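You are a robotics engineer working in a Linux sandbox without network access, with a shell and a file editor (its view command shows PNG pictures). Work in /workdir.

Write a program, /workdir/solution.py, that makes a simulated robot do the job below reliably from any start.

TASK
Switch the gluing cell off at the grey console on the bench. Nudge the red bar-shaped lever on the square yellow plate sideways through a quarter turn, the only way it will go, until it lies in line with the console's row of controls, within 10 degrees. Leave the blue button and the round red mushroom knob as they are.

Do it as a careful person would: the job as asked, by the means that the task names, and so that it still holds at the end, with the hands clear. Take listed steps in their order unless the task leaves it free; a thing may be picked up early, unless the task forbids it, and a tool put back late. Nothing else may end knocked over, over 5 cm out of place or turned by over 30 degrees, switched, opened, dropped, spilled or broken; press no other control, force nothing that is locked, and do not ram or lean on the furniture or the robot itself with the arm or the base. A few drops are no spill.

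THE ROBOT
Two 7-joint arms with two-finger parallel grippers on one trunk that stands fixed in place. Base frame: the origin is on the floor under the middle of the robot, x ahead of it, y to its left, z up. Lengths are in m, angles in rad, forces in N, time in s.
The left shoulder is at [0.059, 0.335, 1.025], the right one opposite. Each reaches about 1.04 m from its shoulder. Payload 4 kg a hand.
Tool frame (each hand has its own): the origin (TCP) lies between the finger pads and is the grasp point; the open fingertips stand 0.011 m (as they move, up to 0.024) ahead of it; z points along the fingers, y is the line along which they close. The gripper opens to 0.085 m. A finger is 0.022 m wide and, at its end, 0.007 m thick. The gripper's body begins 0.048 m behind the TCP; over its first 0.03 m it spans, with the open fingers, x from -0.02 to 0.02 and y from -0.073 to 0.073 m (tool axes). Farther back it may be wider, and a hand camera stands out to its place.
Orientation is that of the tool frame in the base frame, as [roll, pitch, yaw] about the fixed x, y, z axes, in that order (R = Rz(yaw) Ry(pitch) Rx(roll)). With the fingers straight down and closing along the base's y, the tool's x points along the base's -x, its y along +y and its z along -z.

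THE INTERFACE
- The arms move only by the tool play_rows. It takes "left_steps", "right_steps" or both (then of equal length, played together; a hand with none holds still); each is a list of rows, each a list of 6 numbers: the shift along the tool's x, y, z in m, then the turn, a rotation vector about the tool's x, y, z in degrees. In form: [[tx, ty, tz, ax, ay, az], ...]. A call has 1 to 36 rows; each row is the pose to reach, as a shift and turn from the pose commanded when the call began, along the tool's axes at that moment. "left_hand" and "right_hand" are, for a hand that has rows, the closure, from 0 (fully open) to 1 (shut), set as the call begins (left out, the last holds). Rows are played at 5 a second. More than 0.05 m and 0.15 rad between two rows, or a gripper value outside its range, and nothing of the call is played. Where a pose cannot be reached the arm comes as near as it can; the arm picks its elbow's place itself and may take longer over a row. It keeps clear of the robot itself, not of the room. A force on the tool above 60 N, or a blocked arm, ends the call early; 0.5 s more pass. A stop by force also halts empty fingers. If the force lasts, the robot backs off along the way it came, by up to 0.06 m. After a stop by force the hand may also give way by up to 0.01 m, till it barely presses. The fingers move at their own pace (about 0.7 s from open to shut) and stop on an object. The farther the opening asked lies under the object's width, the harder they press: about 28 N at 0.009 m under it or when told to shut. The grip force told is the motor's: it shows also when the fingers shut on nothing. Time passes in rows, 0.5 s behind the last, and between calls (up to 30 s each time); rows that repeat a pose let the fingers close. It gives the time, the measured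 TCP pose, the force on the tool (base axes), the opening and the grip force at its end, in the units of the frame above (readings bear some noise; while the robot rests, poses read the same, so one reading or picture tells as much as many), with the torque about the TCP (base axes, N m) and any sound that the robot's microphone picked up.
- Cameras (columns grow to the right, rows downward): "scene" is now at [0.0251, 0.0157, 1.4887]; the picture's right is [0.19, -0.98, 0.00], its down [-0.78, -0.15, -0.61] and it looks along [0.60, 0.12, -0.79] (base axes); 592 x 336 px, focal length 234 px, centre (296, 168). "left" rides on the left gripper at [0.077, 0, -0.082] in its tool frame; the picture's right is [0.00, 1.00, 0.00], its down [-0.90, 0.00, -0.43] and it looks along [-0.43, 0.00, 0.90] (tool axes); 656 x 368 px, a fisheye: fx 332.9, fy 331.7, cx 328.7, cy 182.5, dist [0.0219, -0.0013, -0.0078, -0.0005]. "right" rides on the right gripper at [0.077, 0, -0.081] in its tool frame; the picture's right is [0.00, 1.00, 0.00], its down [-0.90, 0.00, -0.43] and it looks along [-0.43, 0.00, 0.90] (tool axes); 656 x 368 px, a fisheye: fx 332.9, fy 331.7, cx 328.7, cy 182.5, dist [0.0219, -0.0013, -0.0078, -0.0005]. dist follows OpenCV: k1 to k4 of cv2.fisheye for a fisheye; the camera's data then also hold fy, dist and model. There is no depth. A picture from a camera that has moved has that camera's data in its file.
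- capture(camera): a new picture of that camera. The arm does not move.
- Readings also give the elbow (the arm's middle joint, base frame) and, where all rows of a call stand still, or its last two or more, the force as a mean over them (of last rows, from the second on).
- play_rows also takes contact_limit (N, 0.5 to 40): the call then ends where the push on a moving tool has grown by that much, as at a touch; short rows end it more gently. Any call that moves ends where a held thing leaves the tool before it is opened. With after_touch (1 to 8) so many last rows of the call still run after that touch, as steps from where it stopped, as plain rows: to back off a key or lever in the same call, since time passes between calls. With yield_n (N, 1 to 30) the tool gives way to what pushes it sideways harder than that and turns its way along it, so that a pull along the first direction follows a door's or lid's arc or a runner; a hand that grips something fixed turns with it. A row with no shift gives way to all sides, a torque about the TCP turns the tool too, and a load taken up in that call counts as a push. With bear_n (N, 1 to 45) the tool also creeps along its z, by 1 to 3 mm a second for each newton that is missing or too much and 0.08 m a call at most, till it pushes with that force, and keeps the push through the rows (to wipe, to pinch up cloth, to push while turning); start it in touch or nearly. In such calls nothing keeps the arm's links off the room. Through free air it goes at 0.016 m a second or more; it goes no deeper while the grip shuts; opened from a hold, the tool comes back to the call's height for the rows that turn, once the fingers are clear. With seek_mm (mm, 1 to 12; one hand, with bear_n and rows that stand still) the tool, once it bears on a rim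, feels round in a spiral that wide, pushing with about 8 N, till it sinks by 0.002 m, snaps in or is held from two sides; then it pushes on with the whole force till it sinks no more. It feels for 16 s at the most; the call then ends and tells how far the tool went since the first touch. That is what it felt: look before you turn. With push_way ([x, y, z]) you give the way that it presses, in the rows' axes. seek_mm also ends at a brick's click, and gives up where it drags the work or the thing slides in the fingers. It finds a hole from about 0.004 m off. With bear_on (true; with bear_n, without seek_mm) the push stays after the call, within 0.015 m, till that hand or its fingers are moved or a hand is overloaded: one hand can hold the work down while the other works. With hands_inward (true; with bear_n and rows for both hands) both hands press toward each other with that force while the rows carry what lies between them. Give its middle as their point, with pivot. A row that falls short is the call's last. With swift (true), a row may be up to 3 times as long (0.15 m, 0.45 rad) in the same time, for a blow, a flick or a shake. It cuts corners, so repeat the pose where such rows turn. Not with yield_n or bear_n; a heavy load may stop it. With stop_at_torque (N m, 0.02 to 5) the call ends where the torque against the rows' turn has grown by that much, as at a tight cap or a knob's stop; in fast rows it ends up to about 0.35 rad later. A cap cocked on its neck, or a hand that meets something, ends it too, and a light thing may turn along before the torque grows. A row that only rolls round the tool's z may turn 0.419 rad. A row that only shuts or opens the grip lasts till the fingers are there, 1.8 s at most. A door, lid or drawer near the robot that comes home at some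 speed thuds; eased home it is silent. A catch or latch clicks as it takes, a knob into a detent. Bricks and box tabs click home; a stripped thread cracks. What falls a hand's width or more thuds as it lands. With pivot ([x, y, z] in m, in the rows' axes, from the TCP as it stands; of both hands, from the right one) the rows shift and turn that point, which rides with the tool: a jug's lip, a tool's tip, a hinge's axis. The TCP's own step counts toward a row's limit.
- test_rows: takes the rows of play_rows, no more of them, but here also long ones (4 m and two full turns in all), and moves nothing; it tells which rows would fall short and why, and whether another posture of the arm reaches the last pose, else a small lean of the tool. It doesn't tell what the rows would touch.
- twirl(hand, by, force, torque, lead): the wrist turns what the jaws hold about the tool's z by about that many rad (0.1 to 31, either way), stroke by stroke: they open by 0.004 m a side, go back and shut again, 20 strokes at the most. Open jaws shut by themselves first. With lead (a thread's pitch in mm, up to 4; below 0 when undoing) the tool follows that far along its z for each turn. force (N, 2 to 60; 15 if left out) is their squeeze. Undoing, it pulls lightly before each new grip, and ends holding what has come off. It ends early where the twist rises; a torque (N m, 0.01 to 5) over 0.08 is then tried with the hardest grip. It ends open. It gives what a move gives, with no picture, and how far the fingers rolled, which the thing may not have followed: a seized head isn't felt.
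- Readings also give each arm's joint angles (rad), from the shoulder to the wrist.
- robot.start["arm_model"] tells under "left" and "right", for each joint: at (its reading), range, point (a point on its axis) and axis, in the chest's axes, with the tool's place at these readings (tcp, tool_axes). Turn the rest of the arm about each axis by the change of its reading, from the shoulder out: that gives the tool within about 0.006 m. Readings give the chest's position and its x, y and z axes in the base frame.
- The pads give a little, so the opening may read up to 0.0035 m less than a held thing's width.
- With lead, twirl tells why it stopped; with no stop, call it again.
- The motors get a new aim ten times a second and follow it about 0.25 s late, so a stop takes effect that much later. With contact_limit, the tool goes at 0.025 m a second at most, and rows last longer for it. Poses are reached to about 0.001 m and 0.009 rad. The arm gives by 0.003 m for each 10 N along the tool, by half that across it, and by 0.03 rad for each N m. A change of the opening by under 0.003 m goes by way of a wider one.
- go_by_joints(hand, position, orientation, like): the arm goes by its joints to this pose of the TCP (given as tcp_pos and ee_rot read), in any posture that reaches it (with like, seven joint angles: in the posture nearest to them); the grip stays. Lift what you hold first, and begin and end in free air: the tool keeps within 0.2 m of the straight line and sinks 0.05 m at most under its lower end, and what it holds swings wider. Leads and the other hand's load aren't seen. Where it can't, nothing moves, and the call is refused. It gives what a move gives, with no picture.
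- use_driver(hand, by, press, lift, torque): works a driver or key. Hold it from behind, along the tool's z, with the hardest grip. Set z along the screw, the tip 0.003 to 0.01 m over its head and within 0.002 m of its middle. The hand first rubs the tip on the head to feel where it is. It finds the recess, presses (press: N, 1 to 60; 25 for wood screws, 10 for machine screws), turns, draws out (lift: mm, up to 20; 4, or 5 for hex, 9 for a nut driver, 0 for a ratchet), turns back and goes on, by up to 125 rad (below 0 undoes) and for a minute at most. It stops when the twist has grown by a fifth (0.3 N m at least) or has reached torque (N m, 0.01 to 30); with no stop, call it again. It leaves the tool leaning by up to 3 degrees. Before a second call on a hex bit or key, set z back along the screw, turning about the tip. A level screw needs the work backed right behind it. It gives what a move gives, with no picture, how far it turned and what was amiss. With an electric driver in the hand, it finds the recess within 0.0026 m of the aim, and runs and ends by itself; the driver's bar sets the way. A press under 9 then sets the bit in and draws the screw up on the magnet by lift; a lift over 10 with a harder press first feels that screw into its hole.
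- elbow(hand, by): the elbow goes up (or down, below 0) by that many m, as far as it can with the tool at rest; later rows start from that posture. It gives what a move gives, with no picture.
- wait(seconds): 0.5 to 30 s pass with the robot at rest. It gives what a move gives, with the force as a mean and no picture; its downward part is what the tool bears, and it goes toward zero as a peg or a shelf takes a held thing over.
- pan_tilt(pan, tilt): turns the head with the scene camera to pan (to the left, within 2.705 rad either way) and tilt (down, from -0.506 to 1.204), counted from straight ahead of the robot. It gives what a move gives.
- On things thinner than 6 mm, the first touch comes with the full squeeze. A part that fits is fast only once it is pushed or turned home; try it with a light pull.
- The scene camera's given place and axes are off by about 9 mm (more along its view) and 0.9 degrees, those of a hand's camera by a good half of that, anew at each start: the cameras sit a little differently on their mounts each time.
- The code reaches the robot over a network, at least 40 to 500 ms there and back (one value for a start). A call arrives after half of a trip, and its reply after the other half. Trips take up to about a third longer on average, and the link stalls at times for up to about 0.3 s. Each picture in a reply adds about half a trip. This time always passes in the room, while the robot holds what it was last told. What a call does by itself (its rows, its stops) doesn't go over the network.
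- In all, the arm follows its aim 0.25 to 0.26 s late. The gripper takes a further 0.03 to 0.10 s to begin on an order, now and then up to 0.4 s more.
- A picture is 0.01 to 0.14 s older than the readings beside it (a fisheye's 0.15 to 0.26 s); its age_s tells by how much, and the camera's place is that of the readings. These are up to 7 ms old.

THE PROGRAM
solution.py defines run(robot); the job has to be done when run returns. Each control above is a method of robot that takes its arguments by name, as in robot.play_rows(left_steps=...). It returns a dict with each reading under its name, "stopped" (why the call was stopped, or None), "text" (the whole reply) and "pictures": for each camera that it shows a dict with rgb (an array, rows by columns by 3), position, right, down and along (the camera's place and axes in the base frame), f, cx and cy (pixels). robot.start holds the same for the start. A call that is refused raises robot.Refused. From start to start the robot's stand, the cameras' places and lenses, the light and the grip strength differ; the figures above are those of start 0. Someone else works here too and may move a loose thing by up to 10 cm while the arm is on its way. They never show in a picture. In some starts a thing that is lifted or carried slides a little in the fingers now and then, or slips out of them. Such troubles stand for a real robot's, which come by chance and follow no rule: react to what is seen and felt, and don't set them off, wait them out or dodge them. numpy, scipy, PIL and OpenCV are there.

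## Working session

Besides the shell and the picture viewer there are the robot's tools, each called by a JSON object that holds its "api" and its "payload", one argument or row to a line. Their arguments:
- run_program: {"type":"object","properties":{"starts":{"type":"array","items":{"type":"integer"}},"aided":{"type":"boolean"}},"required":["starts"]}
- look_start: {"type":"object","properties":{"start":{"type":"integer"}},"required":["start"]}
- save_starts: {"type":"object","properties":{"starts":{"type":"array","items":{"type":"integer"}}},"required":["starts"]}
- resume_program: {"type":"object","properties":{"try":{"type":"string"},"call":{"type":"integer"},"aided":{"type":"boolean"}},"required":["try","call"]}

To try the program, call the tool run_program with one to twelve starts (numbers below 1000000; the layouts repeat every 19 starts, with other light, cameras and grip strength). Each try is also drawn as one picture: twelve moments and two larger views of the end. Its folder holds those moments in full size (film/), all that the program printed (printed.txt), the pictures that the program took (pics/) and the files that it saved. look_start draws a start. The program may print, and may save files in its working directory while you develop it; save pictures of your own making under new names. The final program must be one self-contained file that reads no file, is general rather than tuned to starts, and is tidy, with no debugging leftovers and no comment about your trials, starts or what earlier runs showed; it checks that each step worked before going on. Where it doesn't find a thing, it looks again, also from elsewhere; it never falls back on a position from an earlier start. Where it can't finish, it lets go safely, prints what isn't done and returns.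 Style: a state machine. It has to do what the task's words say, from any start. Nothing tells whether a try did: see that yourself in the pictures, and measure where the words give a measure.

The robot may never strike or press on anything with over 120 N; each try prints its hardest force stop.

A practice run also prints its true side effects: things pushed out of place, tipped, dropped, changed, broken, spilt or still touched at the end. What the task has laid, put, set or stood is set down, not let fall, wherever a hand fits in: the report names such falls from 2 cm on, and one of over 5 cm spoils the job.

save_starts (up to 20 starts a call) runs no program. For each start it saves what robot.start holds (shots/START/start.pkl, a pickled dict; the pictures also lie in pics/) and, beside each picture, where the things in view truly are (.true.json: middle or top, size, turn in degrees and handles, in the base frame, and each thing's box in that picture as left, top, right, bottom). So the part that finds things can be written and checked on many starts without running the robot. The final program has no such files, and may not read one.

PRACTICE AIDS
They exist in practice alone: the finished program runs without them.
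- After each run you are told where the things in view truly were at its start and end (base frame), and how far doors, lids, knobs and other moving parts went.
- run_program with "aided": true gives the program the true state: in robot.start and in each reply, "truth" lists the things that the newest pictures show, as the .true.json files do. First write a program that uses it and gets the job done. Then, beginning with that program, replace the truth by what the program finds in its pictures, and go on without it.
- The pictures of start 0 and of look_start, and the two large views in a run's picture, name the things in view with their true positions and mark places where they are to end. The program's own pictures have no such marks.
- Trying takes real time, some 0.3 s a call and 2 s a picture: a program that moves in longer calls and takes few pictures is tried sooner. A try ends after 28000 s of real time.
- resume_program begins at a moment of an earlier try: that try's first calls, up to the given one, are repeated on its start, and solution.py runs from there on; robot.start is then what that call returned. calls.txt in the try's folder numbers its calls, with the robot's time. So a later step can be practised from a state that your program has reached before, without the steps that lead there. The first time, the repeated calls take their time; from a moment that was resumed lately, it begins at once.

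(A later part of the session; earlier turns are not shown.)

{"api": "run_program", "payload": {
  "starts": [1900,2853,3804,4755,5706,6657,7608,8560,9511,10462,11413,12364]
}}

```text
start 1900: the program ran to its end; ended at 78 s after 23 calls; force stops 0; side effects: none; picture: runs/012_start1900/film.png
truly, at the start (base frame, m): main switch middle [0.8, -0.013, 0.848], turned to 90.0 degrees (shut 0.0, open 90.0); curing time dial middle [0.716, 0.352, 0.907], turned to 0.0 degrees (shut 0.0, open 90.0); emergency stop middle [0.692, 0.095, 0.868], slid to 0.0 (shut 0.0, open 0.007); curing start button middle [0.603, 0.472, 0.903], slid to -0.0 (shut 0.0, open 0.004); short curing box cord middle [0.511, 0.021, 0.754]; spray bottle middle [0.873, 0.272, 0.895], turned 65.0 degrees; glue pump middle [0.825, -0.143, 0.934], slid to -0.0 (shut 0.0, open 0.013)
truly, at the end (base frame, m): main switch middle [0.8, -0.013, 0.848], turned to 0.0 degrees (shut 0.0, open 90.0); emergency stop middle [0.692, 0.095, 0.868], slid to 0.0 (shut 0.0, open 0.007); glue pump middle [0.825, -0.143, 0.934], slid to -0.0 (shut 0.0, open 0.013); check button middle [0.753, 0.046, 0.843], slid to -0.0 (shut 0.0, open 0.004); mixing stick middle [0.896, 0.118, 0.831], turned 135.0 degrees; glue pot middle [0.813, -0.156, 0.831], turned 135.0 degrees; stick pot middle [0.884, 0.106, 0.797], turned 135.0 degrees; curing time dial middle [0.716, 0.352, 0.907], turned to 0.0 degrees (shut 0.0, open 90.0); spray bottle middle [0.873, 0.272, 0.895], turned 65.0 degrees; sample cup middle [0.958, 0.032, 0.793], turned 135.0 degrees; short curing box cord middle [0.511, 0.021, 0.754]; sprue offcut middle [0.971, 0.159, 0.779], turned 135.0 degrees
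truly, parts that move: main switch turns from 0 (shut) to 90 (open) degrees: 90 at the start, -0 to 90 on the way, 0 at the end; curing time dial turns from 0 (shut) to 90 (open) degrees: 0 at the start, 0 to 0 on the way, 0 at the end; emergency stop slides from 0 (shut) to 7 (open) mm: 0 at the start, 0 to 0 on the way, 0 at the end; curing start button slides from 0 (shut) to 4 (open) mm: -0 at the start, -0 to -0 on the way, -0 at the end; glue pump slides from 0 (shut) to 13 (open) mm: -0 at the start, -0 to -0 on the way, -0 at the end; check button slides from 0 (shut) to 4 (open) mm: -0 at the start, -0 to -0 on the way, -0 at the end; spray bottle trigger turns from 0 (shut) to 20 (open) degrees: -0 at the start, -0 to -0 on the way, -0 at the end; curing drawer slides from 0 (shut) to 360 (open) mm: 0 at the start, 0 to 0 on the way, 0 at the end
Angle between lever and row: 89 degrees.
Angle between lever and row: 1 degrees.
Done: the lever lies in line with the row of controls.

start 2853: the program ran to its end; ended at 71 s after 23 calls; force stops 0; side effects: none; picture: runs/012_start2853/film.png
truly, at the start (base frame, m): main switch middle [0.8, -0.013, 0.848], turned to 90.0 degrees (shut 0.0, open 90.0); emergency stop middle [0.692, 0.095, 0.868], slid to 0.0 (shut 0.0, open 0.007); curing start button middle [0.603, 0.472, 0.903], slid to -0.0 (shut 0.0, open 0.004); curing time dial middle [0.716, 0.352, 0.907], turned to 0.0 degrees (shut 0.0, open 90.0); short curing box cord middle [0.511, 0.021, 0.754]; glue pump middle [0.825, -0.143, 0.934], slid to -0.0 (shut 0.0, open 0.013); check button middle [0.753, 0.046, 0.843], slid to -0.0 (shut 0.0, open 0.004)
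truly, at the end (base frame, m): main switch middle [0.8, -0.013, 0.848], turned to 0.0 degrees (shut 0.0, open 90.0); emergency stop middle [0.692, 0.095, 0.868], slid to 0.0 (shut 0.0, open 0.007); glue pump middle [0.825, -0.143, 0.934], slid to -0.0 (shut 0.0, open 0.013); check button middle [0.753, 0.046, 0.843], slid to -0.0 (shut 0.0, open 0.004); mixing stick middle [0.896, 0.118, 0.831], turned 135.0 degrees; glue pot middle [0.813, -0.156, 0.831], turned 135.0 degrees; stick pot middle [0.884, 0.106, 0.797], turned 135.0 degrees; curing time dial middle [0.716, 0.352, 0.907], turned to 0.0 degrees (shut 0.0, open 90.0); spray bottle middle [0.873, 0.272, 0.895], turned 65.0 degrees; sample cup middle [0.958, 0.032, 0.793], turned 135.0 degrees; short curing box cord middle [0.511, 0.021, 0.754]
truly, parts that move: main switch turns from 0 (shut) to 90 (open) degrees: 90 at the start, -0 to 90 on the way, 0 at the end; emergency stop slides from 0 (shut) to 7 (open) mm: 0 at the start, 0 to 0 on the way, 0 at the end; curing start button slides from 0 (shut) to 4 (open) mm: -0 at the start, -0 to -0 on the way, -0 at the end; curing time dial turns from 0 (shut) to 90 (open) degrees: 0 at the start, 0 to 0 on the way, 0 at the end; glue pump slides from 0 (shut) to 13 (open) mm: -0 at the start, -0 to -0 on the way, -0 at the end; check button slides from 0 (shut) to 4 (open) mm: -0 at the start, -0 to -0 on the way, -0 at the end; spray bottle trigger turns from 0 (shut) to 20 (open) degrees: -0 at the start, -0 to -0 on the way, -0 at the end; curing drawer slides from 0 (shut) to 360 (open) mm: 0 at the start, 0 to 0 on the way, 0 at the end
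Angle between lever and row: 90 degrees.
Angle between lever and row: 0 degrees.
Done: the lever lies in line with the row of controls.

start 3804: the program ran to its end; ended at 66 s after 22 calls; force stops 0; side effects: none; picture: runs/012_start3804/film.png
truly, at the start (base frame, m): main switch middle [0.694, 0.023, 0.848], turned to 90.0 degrees (shut 0.0, open 90.0); emergency stop middle [0.586, 0.131, 0.868], slid to 0.0 (shut 0.0, open 0.007); glue pump middle [0.719, -0.108, 0.934], slid to -0.0 (shut 0.0, open 0.013); curing time dial middle [0.61, 0.387, 0.907], turned to 0.0 degrees (shut 0.0, open 90.0); spray bottle trigger middle [0.752, 0.274, 0.985], turned to -0.0 degrees (shut 0.0, open 20.0); curing start button middle [0.497, 0.507, 0.903], slid to -0.0 (shut 0.0, open 0.004); check button middle [0.647, 0.081, 0.843], slid to -0.0 (shut 0.0, open 0.004); glue pot middle [0.707, -0.12, 0.831], turned 135.0 degrees; short curing box cord middle [0.405, 0.056, 0.754]
truly, at the end (base frame, m): main switch middle [0.694, 0.023, 0.848], turned to 0.0 degrees (shut 0.0, open 90.0); emergency stop middle [0.586, 0.131, 0.868], slid to 0.0 (shut 0.0, open 0.007); check button middle [0.647, 0.081, 0.843], slid to -0.0 (shut 0.0, open 0.004); spray bottle trigger middle [0.752, 0.274, 0.985], turned to -0.0 degrees (shut 0.0, open 20.0); glue pump middle [0.719, -0.108, 0.934], slid to -0.0 (shut 0.0, open 0.013); mixing stick middle [0.79, 0.154, 0.831], turned 135.0 degrees; glue pot middle [0.707, -0.12, 0.831], turned 135.0 degrees; stick pot middle [0.778, 0.141, 0.797], turned 135.0 degrees; curing time dial middle [0.61, 0.387, 0.907], turned to 0.0 degrees (shut 0.0, open 90.0); spray bottle middle [0.767, 0.308,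 0.895], turned 65.0 degrees; sample cup middle [0.852, 0.067, 0.793], turned 135.0 degrees; short curing box cord middle [0.405, 0.056, 0.754]; sprue offcut middle [0.865, 0.195, 0.779], turned 135.0 degrees; scrap tin middle [0.87, 0.212, 0.785], turned 135.0 degrees; sprue offcut middle [0.887, 0.217, 0.779], turned 135.0 degrees; sample cup middle [0.94, 0.035, 0.793], turned 135.0 degrees
truly, parts that move: main switch turns from 0 (shut) to 90 (open) degrees: 90 at the start, -0 to 90 on the way, 0 at the end; emergency stop slides from 0 (shut) to 7 (open) mm: 0 at the start, 0 to 0 on the way, 0 at the end; glue pump slides from 0 (shut) to 13 (open) mm: -0 at the start, -0 to -0 on the way, -0 at the end; curing time dial turns from 0 (shut) to 90 (open) degrees: 0 at the start, 0 to 0 on the way, 0 at the end; spray bottle trigger turns from 0 (shut) to 20 (open) degrees: -0 at the start, -0 to -0 on the way, -0 at the end; curing start button slides from 0 (shut) to 4 (open) mm: -0 at the start, -0 to -0 on the way, -0 at the end; check button slides from 0 (shut) to 4 (open) mm: -0 at the start, -0 to -0 on the way, -0 at the end; curing drawer slides from 0 (shut) to 360 (open) mm: 0 at the start, 0 to 0 on the way, 0 at the end
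Angle between lever and row: 89 degrees.
Angle between lever and row: 0 degrees.
Done: the lever lies in line with the row of controls.

start 4755: the program ran to its end; ended at 68 s after 22 calls; force stops 0; side effects: none; picture: runs/012_start4755/film.png
truly, at the start (base frame, m): main switch middle [0.73, -0.013, 0.848], turned to 90.0 degrees (shut 0.0, open 90.0); glue pump middle [0.755, -0.143, 0.934], slid to -0.0 (shut 0.0, open 0.013); glue pot middle [0.742, -0.156, 0.831], turned 135.0 degrees; emergency stop middle [0.622, 0.095, 0.868], slid to 0.0 (shut 0.0, open 0.007); check button middle [0.682, 0.046, 0.843], slid to -0.0 (shut 0.0, open 0.004); short curing box cord middle [0.441, 0.021, 0.754]; curing time dial middle [0.645, 0.352, 0.907], turned to 0.0 degrees (shut 0.0, open 90.0); curing start button middle [0.532, 0.472, 0.903], slid to -0.0 (shut 0.0, open 0.004); spray bottle trigger middle [0.787, 0.239, 0.985], turned to -0.0 degrees (shut 0.0, open 20.0)
truly, at the end (base frame, m): main switch middle [0.73, -0.013, 0.848], turned to 0.1 degrees (shut 0.0, open 90.0); emergency stop middle [0.622, 0.095, 0.868], slid to 0.0 (shut 0.0, open 0.007); check button middle [0.682, 0.046, 0.843], slid to -0.0 (shut 0.0, open 0.004); glue pump middle [0.755, -0.143, 0.934], slid to -0.0 (shut 0.0, open 0.013); spray bottle trigger middle [0.787, 0.239, 0.985], turned to -0.0 degrees (shut 0.0, open 20.0); glue pot middle [0.742, -0.156, 0.831], turned 135.0 degrees; mixing stick middle [0.825, 0.118, 0.831], turned 135.0 degrees; stick pot middle [0.813, 0.106, 0.797], turned 135.0 degrees; short curing box cord middle [0.441, 0.021, 0.754]; curing time dial middle [0.645, 0.352, 0.907], turned to 0.0 degrees (shut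 0.0, open 90.0); spray bottle middle [0.803, 0.272, 0.895], turned 65.0 degrees; sample cup middle [0.887, 0.032, 0.793], turned 135.0 degrees; sprue offcut middle [0.901, 0.159, 0.779], turned 135.0 degrees; sprue offcut middle [0.892, 0.189, 0.779], turned 135.0 degrees; scrap tin middle [0.905, 0.177, 0.785], turned 135.0 degrees; sprue offcut middle [0.922, 0.182, 0.779], turned 135.0 degrees
truly, parts that move: main switch turns from 0 (shut) to 90 (open) degrees: 90 at the start, -0 to 90 on the way, 0.1 at the end; glue pump slides from 0 (shut) to 13 (open) mm: -0 at the start, -0 to -0 on the way, -0 at the end; emergency stop slides from 0 (shut) to 7 (open) mm: 0 at the start, 0 to 0 on the way, 0 at the end; check button slides from 0 (shut) to 4 (open) mm: -0 at the start, -0 to -0 on the way, -0 at the end; curing time dial turns from 0 (shut) to 90 (open) degrees: 0 at the start, 0 to 0 on the way, 0 at the end; curing start button slides from 0 (shut) to 4 (open) mm: -0 at the start, -0 to -0 on the way, -0 at the end; spray bottle trigger turns from 0 (shut) to 20 (open) degrees: -0 at the start, -0 to -0 on the way, -0 at the end; curing drawer slides from 0 (shut) to 360 (open) mm: 0 at the start, 0 to 0 on the way, 0 at the end
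Angle between lever and row: 89 degrees.
Angle between lever and row: 0 degrees.
Done: the lever lies in line with the row of controls.

start 5706: the program ran to its end; ended at 72 s after 23 calls; force stops 0; side effects: none; picture: runs/012_start5706/film.png
truly, at the start (base frame, m): main switch middle [0.8, -0.013, 0.848], turned to 90.0 degrees (shut 0.0, open 90.0); emergency stop middle [0.692, 0.095, 0.868], slid to 0.0 (shut 0.0, open 0.007); short curing box cord middle [0.511, 0.021, 0.754]; curing time dial middle [0.716, 0.352, 0.907], turned to 0.0 degrees (shut 0.0, open 90.0); check button middle [0.753, 0.046, 0.843], slid to -0.0 (shut 0.0, open 0.004); curing start button middle [0.603, 0.472, 0.903], slid to -0.0 (shut 0.0, open 0.004); glue pump middle [0.825, -0.143, 0.934], slid to -0.0 (shut 0.0, open 0.013)
truly, at the end (base frame, m): main switch middle [0.8, -0.013, 0.848], turned to 0.0 degrees (shut 0.0, open 90.0); emergency stop middle [0.692, 0.095, 0.868], slid to 0.0 (shut 0.0, open 0.007); glue pump middle [0.825, -0.143, 0.934], slid to -0.0 (shut 0.0, open 0.013); check button middle [0.753, 0.046, 0.843], slid to -0.0 (shut 0.0, open 0.004); mixing stick middle [0.896, 0.118, 0.831], turned 135.0 degrees; glue pot middle [0.813, -0.156, 0.831], turned 135.0 degrees; stick pot middle [0.884, 0.106, 0.797], turned 135.0 degrees; short curing box cord middle [0.511, 0.021, 0.754]; curing time dial middle [0.716, 0.352, 0.907], turned to 0.0 degrees (shut 0.0, open 90.0); spray bottle middle [0.873, 0.272, 0.895], turned 65.0 degrees; sample cup middle [0.958, 0.032, 0.793], turned 135.0 degrees; sprue offcut middle [0.971, 0.159, 0.779], turned 135.0 degrees; sprue offcut middle [0.963, 0.189, 0.779], turned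 135.0 degrees; scrap tin middle [0.976, 0.177, 0.785], turned 135.0 degrees
truly, parts that move: main switch turns from 0 (shut) to 90 (open) degrees: 90 at the start, -0 to 90 on the way, 0 at the end; emergency stop slides from 0 (shut) to 7 (open) mm: 0 at the start, 0 to 0 on the way, 0 at the end; curing time dial turns from 0 (shut) to 90 (open) degrees: 0 at the start, 0 to 0 on the way, 0 at the end; check button slides from 0 (shut) to 4 (open) mm: -0 at the start, -0 to -0 on the way, -0 at the end; curing start button slides from 0 (shut) to 4 (open) mm: -0 at the start, -0 to -0 on the way, -0 at the end; glue pump slides from 0 (shut) to 13 (open) mm: -0 at the start, -0 to -0 on the way, -0 at the end; spray bottle trigger turns from 0 (shut) to 20 (open) degrees: -0 at the start, -0 to -0 on the way, -0 at the end; curing drawer slides from 0 (shut) to 360 (open) mm: 0 at the start, 0 to 0 on the way, 0 at the end
Angle between lever and row: 89 degrees.
Angle between lever and row: 1 degrees.
Done: the lever lies in line with the row of controls.

start 6657: the program ran to its end; ended at 72 s after 23 calls; force stops 0; side effects: none; picture: runs/012_start6657/film.png
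truly, at the start (base frame, m): main switch middle [0.694, 0.023, 0.848], turned to 90.0 degrees (shut 0.0, open 90.0); emergency stop middle [0.586, 0.131, 0.868], slid to 0.0 (shut 0.0, open 0.007); curing time dial middle [0.61, 0.387, 0.907], turned to 0.0 degrees (shut 0.0, open 90.0); glue pump middle [0.719, -0.108, 0.934], slid to -0.0 (shut 0.0, open 0.013); spray bottle trigger middle [0.752, 0.274, 0.985], turned to -0.0 degrees (shut 0.0, open 20.0); curing start button middle [0.497, 0.507, 0.903], slid to -0.0 (shut 0.0, open 0.004); check button middle [0.647, 0.081, 0.843], slid to -0.0 (shut 0.0, open 0.004); short curing box cord middle [0.405, 0.056, 0.754]; glue pot middle [0.707, -0.12, 0.831], turned 135.0 degrees
truly, at the end (base frame, m): main switch middle [0.694, 0.023, 0.848], turned to 0.0 degrees (shut 0.0, open 90.0); emergency stop middle [0.586, 0.131, 0.868], slid to 0.0 (shut 0.0, open 0.007); glue pump middle [0.719, -0.108, 0.934], slid to -0.0 (shut 0.0, open 0.013); check button middle [0.647, 0.081, 0.843], slid to -0.0 (shut 0.0, open 0.004); spray bottle trigger middle [0.752, 0.274, 0.985], turned to -0.0 degrees (shut 0.0, open 20.0); mixing stick middle [0.79, 0.154, 0.831], turned 135.0 degrees; glue pot middle [0.707, -0.12, 0.831], turned 135.0 degrees; stick pot middle [0.778, 0.141, 0.797], turned 135.0 degrees; curing time dial middle [0.61, 0.387, 0.907], turned to 0.0 degrees (shut 0.0, open 90.0); spray bottle middle [0.767, 0.308, 0.895], turned 65.0 degrees; sample cup middle [0.852, 0.067, 0.793], turned 135.0 degrees; short curing box cord middle [0.405, 0.056, 0.754]
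truly, parts that move: main switch turns from 0 (shut) to 90 (open) degrees: 90 at the start, -0 to 90 on the way, 0 at the end; emergency stop slides from 0 (shut) to 7 (open) mm: 0 at the start, 0 to 0 on the way, 0 at the end; curing time dial turns from 0 (shut) to 90 (open) degrees: 0 at the start, 0 to 0 on the way, 0 at the end; glue pump slides from 0 (shut) to 13 (open) mm: -0 at the start, -0 to -0 on the way, -0 at the end; spray bottle trigger turns from 0 (shut) to 20 (open) degrees: -0 at the start, -0 to -0 on the way, -0 at the end; curing start button slides from 0 (shut) to 4 (open) mm: -0 at the start, -0 to -0 on the way, -0 at the end; check button slides from 0 (shut) to 4 (open) mm: -0 at the start, -0 to -0 on the way, -0 at the end; curing drawer slides from 0 (shut) to 360 (open) mm: 0 at the start, 0 to 0 on the way, 0 at the end
Angle between lever and row: 89 degrees.
Angle between lever and row: 0 degrees.
Done: the lever lies in line with the row of controls.

start 7608: the program ran to its end; ended at 64 s after 22 calls; force stops 0; side effects: none; picture: runs/012_start7608/film.png
truly, at the start (base frame, m): main switch middle [0.73, -0.013, 0.848], turned to 90.0 degrees (shut 0.0, open 90.0); emergency stop middle [0.622, 0.095, 0.868], slid to 0.0 (shut 0.0, open 0.007); curing time dial middle [0.645, 0.352, 0.907], turned to 0.0 degrees (shut 0.0, open 90.0); glue pump middle [0.755, -0.143, 0.934], slid to -0.0 (shut 0.0, open 0.013); check button middle [0.682, 0.046, 0.843], slid to -0.0 (shut 0.0, open 0.004); short curing box cord middle [0.441, 0.021, 0.754]; spray bottle trigger middle [0.787, 0.239, 0.985], turned to -0.0 degrees (shut 0.0, open 20.0); curing start button middle [0.532, 0.472, 0.903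], slid to -0.0 (shut 0.0, open 0.004); glue pot middle [0.742, -0.156, 0.831], turned 135.0 degrees
truly, at the end (base frame, m): main switch middle [0.73, -0.013, 0.848], turned to 0.0 degrees (shut 0.0, open 90.0); emergency stop middle [0.622, 0.095, 0.868], slid to 0.0 (shut 0.0, open 0.007); check button middle [0.682, 0.046, 0.843], slid to -0.0 (shut 0.0, open 0.004); glue pump middle [0.755, -0.143, 0.934], slid to -0.0 (shut 0.0, open 0.013); spray bottle trigger middle [0.787, 0.239, 0.985], turned to -0.0 degrees (shut 0.0, open 20.0); mixing stick middle [0.825, 0.118, 0.831], turned 135.0 degrees; glue pot middle [0.742, -0.156, 0.831], turned 135.0 degrees; stick pot middle [0.813, 0.106, 0.797], turned 135.0 degrees; curing time dial middle [0.645, 0.352, 0.907], turned to 0.0 degrees (shut 0.0, open 90.0); spray bottle middle [0.803, 0.272, 0.895], turned 65.0 degrees; short curing box cord middle [0.441, 0.021, 0.754]; sample cup middle [0.887, 0.032, 0.793], turned 135.0 degrees; sprue offcut middle [0.901, 0.159, 0.779], turned 135.0 degrees; scrap tin middle [0.905, 0.177, 0.785], turned 135.0 degrees
truly, parts that move: main switch turns from 0 (shut) to 90 (open) degrees: 90 at the start, -0 to 90 on the way, 0 at the end; emergency stop slides from 0 (shut) to 7 (open) mm: 0 at the start, 0 to 0 on the way, 0 at the end; curing time dial turns from 0 (shut) to 90 (open) degrees: 0 at the start, 0 to 0 on the way, 0 at the end; glue pump slides from 0 (shut) to 13 (open) mm: -0 at the start, -0 to -0 on the way, -0 at the end; check button slides from 0 (shut) to 4 (open) mm: -0 at the start, -0 to -0 on the way, -0 at the end; spray bottle trigger turns from 0 (shut) to 20 (open) degrees: -0 at the start, -0 to -0 on the way, -0 at the end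; curing start button slides from 0 (shut) to 4 (open) mm: -0 at the start, -0 to -0 on the way, -0 at the end; curing drawer slides from 0 (shut) to 360 (open) mm: 0 at the start, 0 to 0 on the way, 0 at the end
Angle between lever and row: 90 degrees.
Angle between lever and row: 1 degrees.
Done: the lever lies in line with the row of controls.

start 8560: the program ran to its end; ended at 62 s after 22 calls; force stops 0; side effects: none; picture: runs/012_start8560/film.png
truly, at the start (base frame, m): main switch middle [0.694, 0.023, 0.848], turned to 90.0 degrees (shut 0.0, open 90.0); glue pump middle [0.719, -0.108, 0.934], slid to -0.0 (shut 0.0, open 0.013); emergency stop middle [0.586, 0.131, 0.868], slid to 0.0 (shut 0.0, open 0.007); glue pot middle [0.707, -0.12, 0.831], turned 135.0 degrees; curing time dial middle [0.61, 0.387, 0.907], turned to 0.0 degrees (shut 0.0, open 90.0); check button middle [0.647, 0.081, 0.843], slid to -0.0 (shut 0.0, open 0.004); spray bottle trigger middle [0.752, 0.274, 0.985], turned to -0.0 degrees (shut 0.0, open 20.0); short curing box cord middle [0.405, 0.056, 0.754]; curing start button middle [0.497, 0.507, 0.903], slid to -0.0 (shut 0.0, open 0.004); curing drawer middle [0.518, 0.402, 0.789], slid to 0.0 (shut 0.0, open 0.36)
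truly, at the end (base frame, m): main switch middle [0.694, 0.023, 0.848], turned to 0.0 degrees (shut 0.0, open 90.0); glue pump middle [0.719, -0.108, 0.934], slid to -0.0 (shut 0.0, open 0.013); emergency stop middle [0.586, 0.131, 0.868], slid to 0.0 (shut 0.0, open 0.007); check button middle [0.647, 0.081, 0.843], slid to -0.0 (shut 0.0, open 0.004); spray bottle trigger middle [0.752, 0.274, 0.985], turned to -0.0 degrees (shut 0.0, open 20.0); glue pot middle [0.707, -0.12, 0.831], turned 135.0 degrees; mixing stick middle [0.79, 0.154, 0.831], turned 135.0 degrees; stick pot middle [0.778, 0.141, 0.797], turned 135.0 degrees; curing time dial middle [0.61, 0.387, 0.907], turned to 0.0 degrees (shut 0.0, open 90.0); short curing box cord middle [0.405, 0.056, 0.754]; spray bottle middle [0.767, 0.308, 0.895], turned 65.0 degrees; sample cup middle [0.852, 0.067, 0.793], turned 135.0 degrees; sprue offcut middle [0.865, 0.195, 0.779], turned 135.0 degrees
truly, parts that move: main switch turns from 0 (shut) to 90 (open) degrees: 90 at the start, -0 to 90 on the way, 0 at the end; glue pump slides from 0 (shut) to 13 (open) mm: -0 at the start, -0 to -0 on the way, -0 at the end; emergency stop slides from 0 (shut) to 7 (open) mm: 0 at the start, 0 to 0 on the way, 0 at the end; curing time dial turns from 0 (shut) to 90 (open) degrees: 0 at the start, 0 to 0 on the way, 0 at the end; check button slides from 0 (shut) to 4 (open) mm: -0 at the start, -0 to -0 on the way, -0 at the end; spray bottle trigger turns from 0 (shut) to 20 (open) degrees: -0 at the start, -0 to -0 on the way, -0 at the end; curing start button slides from 0 (shut) to 4 (open) mm: -0 at the start, -0 to -0 on the way, -0 at the end; curing drawer slides from 0 (shut) to 360 (open) mm: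 0 at the start, 0 to 0 on the way, 0 at the end
Angle between lever and row: 90 degrees.
Angle between lever and row: 0 degrees.
Done: the lever lies in line with the row of controls.

start 9511: the program ran to its end; ended at 70 s after 23 calls; force stops 0; side effects: none; picture: runs/012_start9511/film.png
truly, at the start (base frame, m): main switch middle [0.73, -0.013, 0.848], turned to 90.0 degrees (shut 0.0, open 90.0); emergency stop middle [0.622, 0.095, 0.868], slid to 0.0 (shut 0.0, open 0.007); curing time dial middle [0.645, 0.352, 0.907], turned to 0.0 degrees (shut 0.0, open 90.0); spray bottle trigger middle [0.787, 0.239, 0.985], turned to -0.0 degrees (shut 0.0, open 20.0); glue pump middle [0.755, -0.143, 0.934], slid to -0.0 (shut 0.0, open 0.013); curing start button middle [0.532, 0.472, 0.903], slid to -0.0 (shut 0.0, open 0.004); check button middle [0.682, 0.046, 0.843], slid to -0.0 (shut 0.0, open 0.004); glue pot middle [0.742, -0.156, 0.831], turned 135.0 degrees; short curing box cord middle [0.441, 0.021, 0.754]; spray bottle middle [0.803, 0.272, 0.895], turned 65.0 degrees; mixing stick middle [0.825, 0.118, 0.831], turned 135.0 degrees; stick pot middle [0.813, 0.106, 0.797], turned 135.0 degrees
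truly, at the end (base frame, m): main switch middle [0.73, -0.013, 0.848], turned to 0.0 degrees (shut 0.0, open 90.0); emergency stop middle [0.622, 0.095, 0.868], slid to 0.0 (shut 0.0, open 0.007); glue pump middle [0.755, -0.143, 0.934], slid to -0.0 (shut 0.0, open 0.013); check button middle [0.682, 0.046, 0.843], slid to -0.0 (shut 0.0, open 0.004); spray bottle trigger middle [0.787, 0.239, 0.985], turned to -0.0 degrees (shut 0.0, open 20.0); glue pot middle [0.742, -0.156, 0.831], turned 135.0 degrees; mixing stick middle [0.825, 0.118, 0.831], turned 135.0 degrees; stick pot middle [0.813, 0.106, 0.797], turned 135.0 degrees; curing time dial middle [0.645, 0.352, 0.907], turned to 0.0 degrees (shut 0.0, open 90.0); short curing box cord middle [0.441, 0.021, 0.754]; spray bottle middle [0.803, 0.272, 0.895], turned 65.0 degrees; sample cup middle [0.887, 0.032, 0.793], turned 135.0 degrees; sprue offcut middle [0.901, 0.159, 0.779], turned 135.0 degrees; sprue offcut middle [0.892, 0.189, 0.779], turned 135.0 degrees; scrap tin middle [0.905, 0.177, 0.785], turned 135.0 degrees
truly, parts that move: main switch turns from 0 (shut) to 90 (open) degrees: 90 at the start, -0 to 90 on the way, 0 at the end; emergency stop slides from 0 (shut) to 7 (open) mm: 0 at the start, 0 to 0 on the way, 0 at the end; curing time dial turns from 0 (shut) to 90 (open) degrees: 0 at the start, 0 to 0 on the way, 0 at the end; spray bottle trigger turns from 0 (shut) to 20 (open) degrees: -0 at the start, -0 to -0 on the way, -0 at the end; glue pump slides from 0 (shut) to 13 (open) mm: -0 at the start, -0 to -0 on the way, -0 at the end; curing start button slides from 0 (shut) to 4 (open) mm: -0 at the start, -0 to -0 on the way, -0 at the end; check button slides from 0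 (shut) to 4 (open) mm: -0 at the start, -0 to -0 on the way, -0 at the end; curing drawer slides from 0 (shut) to 360 (open) mm: 0 at the start, 0 to 0 on the way, 0 at the end
Angle between lever and row: 88 degrees.
Angle between lever and row: 1 degrees.
Done: the lever lies in line with the row of controls.

start 10462: the program ran to its end; ended at 79 s after 23 calls; force stops 0; side effects: none; picture: runs/012_start10462/film.png
truly, at the start (base frame, m): main switch middle [0.694, 0.023, 0.848], turned to 90.0 degrees (shut 0.0, open 90.0); emergency stop middle [0.586, 0.131, 0.868], slid to 0.0 (shut 0.0, open 0.007); glue pump middle [0.719, -0.108, 0.934], slid to -0.0 (shut 0.0, open 0.013); curing time dial middle [0.61, 0.387, 0.907], turned to 0.0 degrees (shut 0.0, open 90.0); glue pot middle [0.707, -0.12, 0.831], turned 135.0 degrees; short curing box cord middle [0.405, 0.056, 0.754]; check button middle [0.647, 0.081, 0.843], slid to -0.0 (shut 0.0, open 0.004); spray bottle trigger middle [0.752, 0.274, 0.985], turned to -0.0 degrees (shut 0.0, open 20.0); curing start button middle [0.497, 0.507, 0.903], slid to -0.0 (shut 0.0, open 0.004); spray bottle middle [0.767, 0.308, 0.895], turned 65.0 degrees
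truly, at the end (base frame, m): main switch middle [0.694, 0.023, 0.848], turned to 0.0 degrees (shut 0.0, open 90.0); emergency stop middle [0.586, 0.131, 0.868], slid to 0.0 (shut 0.0, open 0.007); glue pump middle [0.719, -0.108, 0.934], slid to -0.0 (shut 0.0, open 0.013); check button middle [0.647, 0.081, 0.843], slid to -0.0 (shut 0.0, open 0.004); spray bottle trigger middle [0.752, 0.274, 0.985], turned to -0.0 degrees (shut 0.0, open 20.0); glue pot middle [0.707, -0.12, 0.831], turned 135.0 degrees; short curing box cord middle [0.405, 0.056, 0.754]; mixing stick middle [0.79, 0.154, 0.831], turned 135.0 degrees; stick pot middle [0.778, 0.141, 0.797], turned 135.0 degrees; curing time dial middle [0.61, 0.387, 0.907], turned to 0.0 degrees (shut 0.0, open 90.0); spray bottle middle [0.767, 0.308, 0.895], turned 65.0 degrees; sample cup middle [0.852, 0.067, 0.793], turned 135.0 degrees
truly, parts that move: main switch turns from 0 (shut) to 90 (open) degrees: 90 at the start, -0 to 90 on the way, 0 at the end; emergency stop slides from 0 (shut) to 7 (open) mm: 0 at the start, 0 to 0 on the way, 0 at the end; glue pump slides from 0 (shut) to 13 (open) mm: -0 at the start, -0 to -0 on the way, -0 at the end; curing time dial turns from 0 (shut) to 90 (open) degrees: 0 at the start, 0 to 0 on the way, 0 at the end; check button slides from 0 (shut) to 4 (open) mm: -0 at the start, -0 to -0 on the way, -0 at the end; spray bottle trigger turns from 0 (shut) to 20 (open) degrees: -0 at the start, -0 to -0 on the way, -0 at the end; curing start button slides from 0 (shut) to 4 (open) mm: -0 at the start, -0 to -0 on the way, -0 at the end; curing drawer slides from 0 (shut) to 360 (open) mm: 0 at the start, 0 to 0 on the way, 0 at the end
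Angle between lever and row: 89 degrees.
Angle between lever and row: 0 degrees.
Done: the lever lies in line with the row of controls.

start 11413: the program ran to its end; ended at 77 s after 23 calls; force stops 0; side effects: none; picture: runs/012_start11413/film.png
truly, at the start (base frame, m): main switch middle [0.73, -0.013, 0.848], turned to 90.0 degrees (shut 0.0, open 90.0); curing time dial middle [0.645, 0.352, 0.907], turned to 0.0 degrees (shut 0.0, open 90.0); emergency stop middle [0.622, 0.095, 0.868], slid to 0.0 (shut 0.0, open 0.007); curing start button middle [0.532, 0.472, 0.903], slid to -0.0 (shut 0.0, open 0.004); spray bottle trigger middle [0.787, 0.239, 0.985], turned to -0.0 degrees (shut 0.0, open 20.0); short curing box cord middle [0.441, 0.021, 0.754]; spray bottle middle [0.803, 0.272, 0.895], turned 65.0 degrees; glue pump middle [0.755, -0.143, 0.934], slid to -0.0 (shut 0.0, open 0.013); mixing stick middle [0.825, 0.118, 0.831], turned 135.0 degrees; stick pot middle [0.813, 0.106, 0.797], turned 135.0 degrees; glue pot middle [0.742, -0.156, 0.831], turned 135.0 degrees
truly, at the end (base frame, m): main switch middle [0.73, -0.013, 0.848], turned to 0.0 degrees (shut 0.0, open 90.0); emergency stop middle [0.622, 0.095, 0.868], slid to 0.0 (shut 0.0, open 0.007); check button middle [0.682, 0.046, 0.843], slid to -0.0 (shut 0.0, open 0.004); glue pump middle [0.755, -0.143, 0.934], slid to -0.0 (shut 0.0, open 0.013); spray bottle trigger middle [0.787, 0.239, 0.985], turned to -0.0 degrees (shut 0.0, open 20.0); mixing stick middle [0.825, 0.118, 0.831], turned 135.0 degrees; glue pot middle [0.742, -0.156, 0.831], turned 135.0 degrees; stick pot middle [0.813, 0.106, 0.797], turned 135.0 degrees; curing time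 dial middle [0.645, 0.352, 0.907], turned to 0.0 degrees (shut 0.0, open 90.0); short curing box cord middle [0.441, 0.021, 0.754]; spray bottle middle [0.803, 0.272, 0.895], turned 65.0 degrees; sample cup middle [0.887, 0.032, 0.793], turned 135.0 degrees; sprue offcut middle [0.901, 0.159, 0.779], turned 135.0 degrees; scrap tin middle [0.905, 0.177, 0.785], turned 135.0 degrees
truly, parts that move: main switch turns from 0 (shut) to 90 (open) degrees: 90 at the start, -0 to 90 on the way, 0 at the end; curing time dial turns from 0 (shut) to 90 (open) degrees: 0 at the start, 0 to 0 on the way, 0 at the end; emergency stop slides from 0 (shut) to 7 (open) mm: 0 at the start, 0 to 0 on the way, 0 at the end; curing start button slides from 0 (shut) to 4 (open) mm: -0 at the start, -0 to -0 on the way, -0 at the end; spray bottle trigger turns from 0 (shut) to 20 (open) degrees: -0 at the start, -0 to -0 on the way, -0 at the end; glue pump slides from 0 (shut) to 13 (open) mm: -0 at the start, -0 to -0 on the way, -0 at the end; check button slides from 0 (shut) to 4 (open) mm: -0 at the start, -0 to -0 on the way, -0 at the end; curing drawer slides from 0 (shut) to 360 (open) mm: 0 at the start, 0 to 0 on the way, 0 at the end
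Angle between lever and row: 89 degrees.
Angle between lever and row: 1 degrees.
Done: the lever lies in line with the row of controls.

start 12364: the program ran to its end; ended at 68 s after 23 calls; force stops 0; side effects: none; picture: runs/012_start12364/film.png
truly, at the start (base frame, m): main switch middle [0.694, 0.023, 0.848], turned to 90.0 degrees (shut 0.0, open 90.0); emergency stop middle [0.586, 0.131, 0.868], slid to 0.0 (shut 0.0, open 0.007); curing time dial middle [0.61, 0.387, 0.907], turned to 0.0 degrees (shut 0.0, open 90.0); check button middle [0.647, 0.081, 0.843], slid to -0.0 (shut 0.0, open 0.004); curing start button middle [0.497, 0.507, 0.903], slid to -0.0 (shut 0.0, open 0.004); short curing box cord middle [0.405, 0.056, 0.754]; spray bottle middle [0.767, 0.308, 0.895], turned 65.0 degrees; glue pump middle [0.719, -0.108, 0.934], slid to -0.0 (shut 0.0, open 0.013); mixing stick middle [0.79, 0.154, 0.831], turned 135.0 degrees; stick pot middle [0.778, 0.141, 0.797], turned 135.0 degrees; glue pot middle [0.707, -0.12, 0.831], turned 135.0 degrees; scrap tin middle [0.87, 0.212, 0.785], turned 135.0 degrees; sample cup middle [0.852, 0.067, 0.793], turned 135.0 degrees
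truly, at the end (base frame, m): main switch middle [0.694, 0.023, 0.848], turned to 0.0 degrees (shut 0.0, open 90.0); emergency stop middle [0.586, 0.131, 0.868], slid to 0.0 (shut 0.0, open 0.007); glue pump middle [0.719, -0.108, 0.934], slid to -0.0 (shut 0.0, open 0.013); check button middle [0.647, 0.081, 0.843], slid to -0.0 (shut 0.0, open 0.004); spray bottle trigger middle [0.752, 0.274, 0.985], turned to -0.0 degrees (shut 0.0, open 20.0); mixing stick middle [0.79, 0.154, 0.831], turned 135.0 degrees; glue pot middle [0.707, -0.12, 0.831], turned 135.0 degrees; stick pot middle [0.778, 0.141, 0.797], turned 135.0 degrees; curing time dial middle [0.61, 0.387, 0.907], turned to 0.0 degrees (shut 0.0, open 90.0); short curing box cord middle [0.405, 0.056, 0.754]; spray bottle middle [0.767, 0.308, 0.895], turned 65.0 degrees; sample cup middle [0.852, 0.067, 0.793], turned 135.0 degrees; sprue offcut middle [0.865, 0.195, 0.779], turned 135.0 degrees
truly, parts that move: main switch turns from 0 (shut) to 90 (open) degrees: 90 at the start, -0 to 90 on the way, 0 at the end; emergency stop slides from 0 (shut) to 7 (open) mm: 0 at the start, 0 to 0 on the way, 0 at the end; curing time dial turns from 0 (shut) to 90 (open) degrees: 0 at the start, 0 to 0 on the way, 0 at the end; check button slides from 0 (shut) to 4 (open) mm: -0 at the start, -0 to -0 on the way, -0 at the end; curing start button slides from 0 (shut) to 4 (open) mm: -0 at the start, -0 to -0 on the way, -0 at the end; glue pump slides from 0 (shut) to 13 (open) mm: -0 at the start, -0 to -0 on the way, -0 at the end; spray bottle trigger turns from 0 (shut) to 20 (open) degrees: -0 at the start, -0 to -0 on the way, -0 at the end; curing drawer slides from 0 (shut) to 360 (open) mm: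 0 at the start, 0 to 0 on the way, 0 at the end
Angle between lever and row: 89 degrees.
Angle between lever and row: 1 degrees.
Done: the lever lies in line with the row of controls.
```

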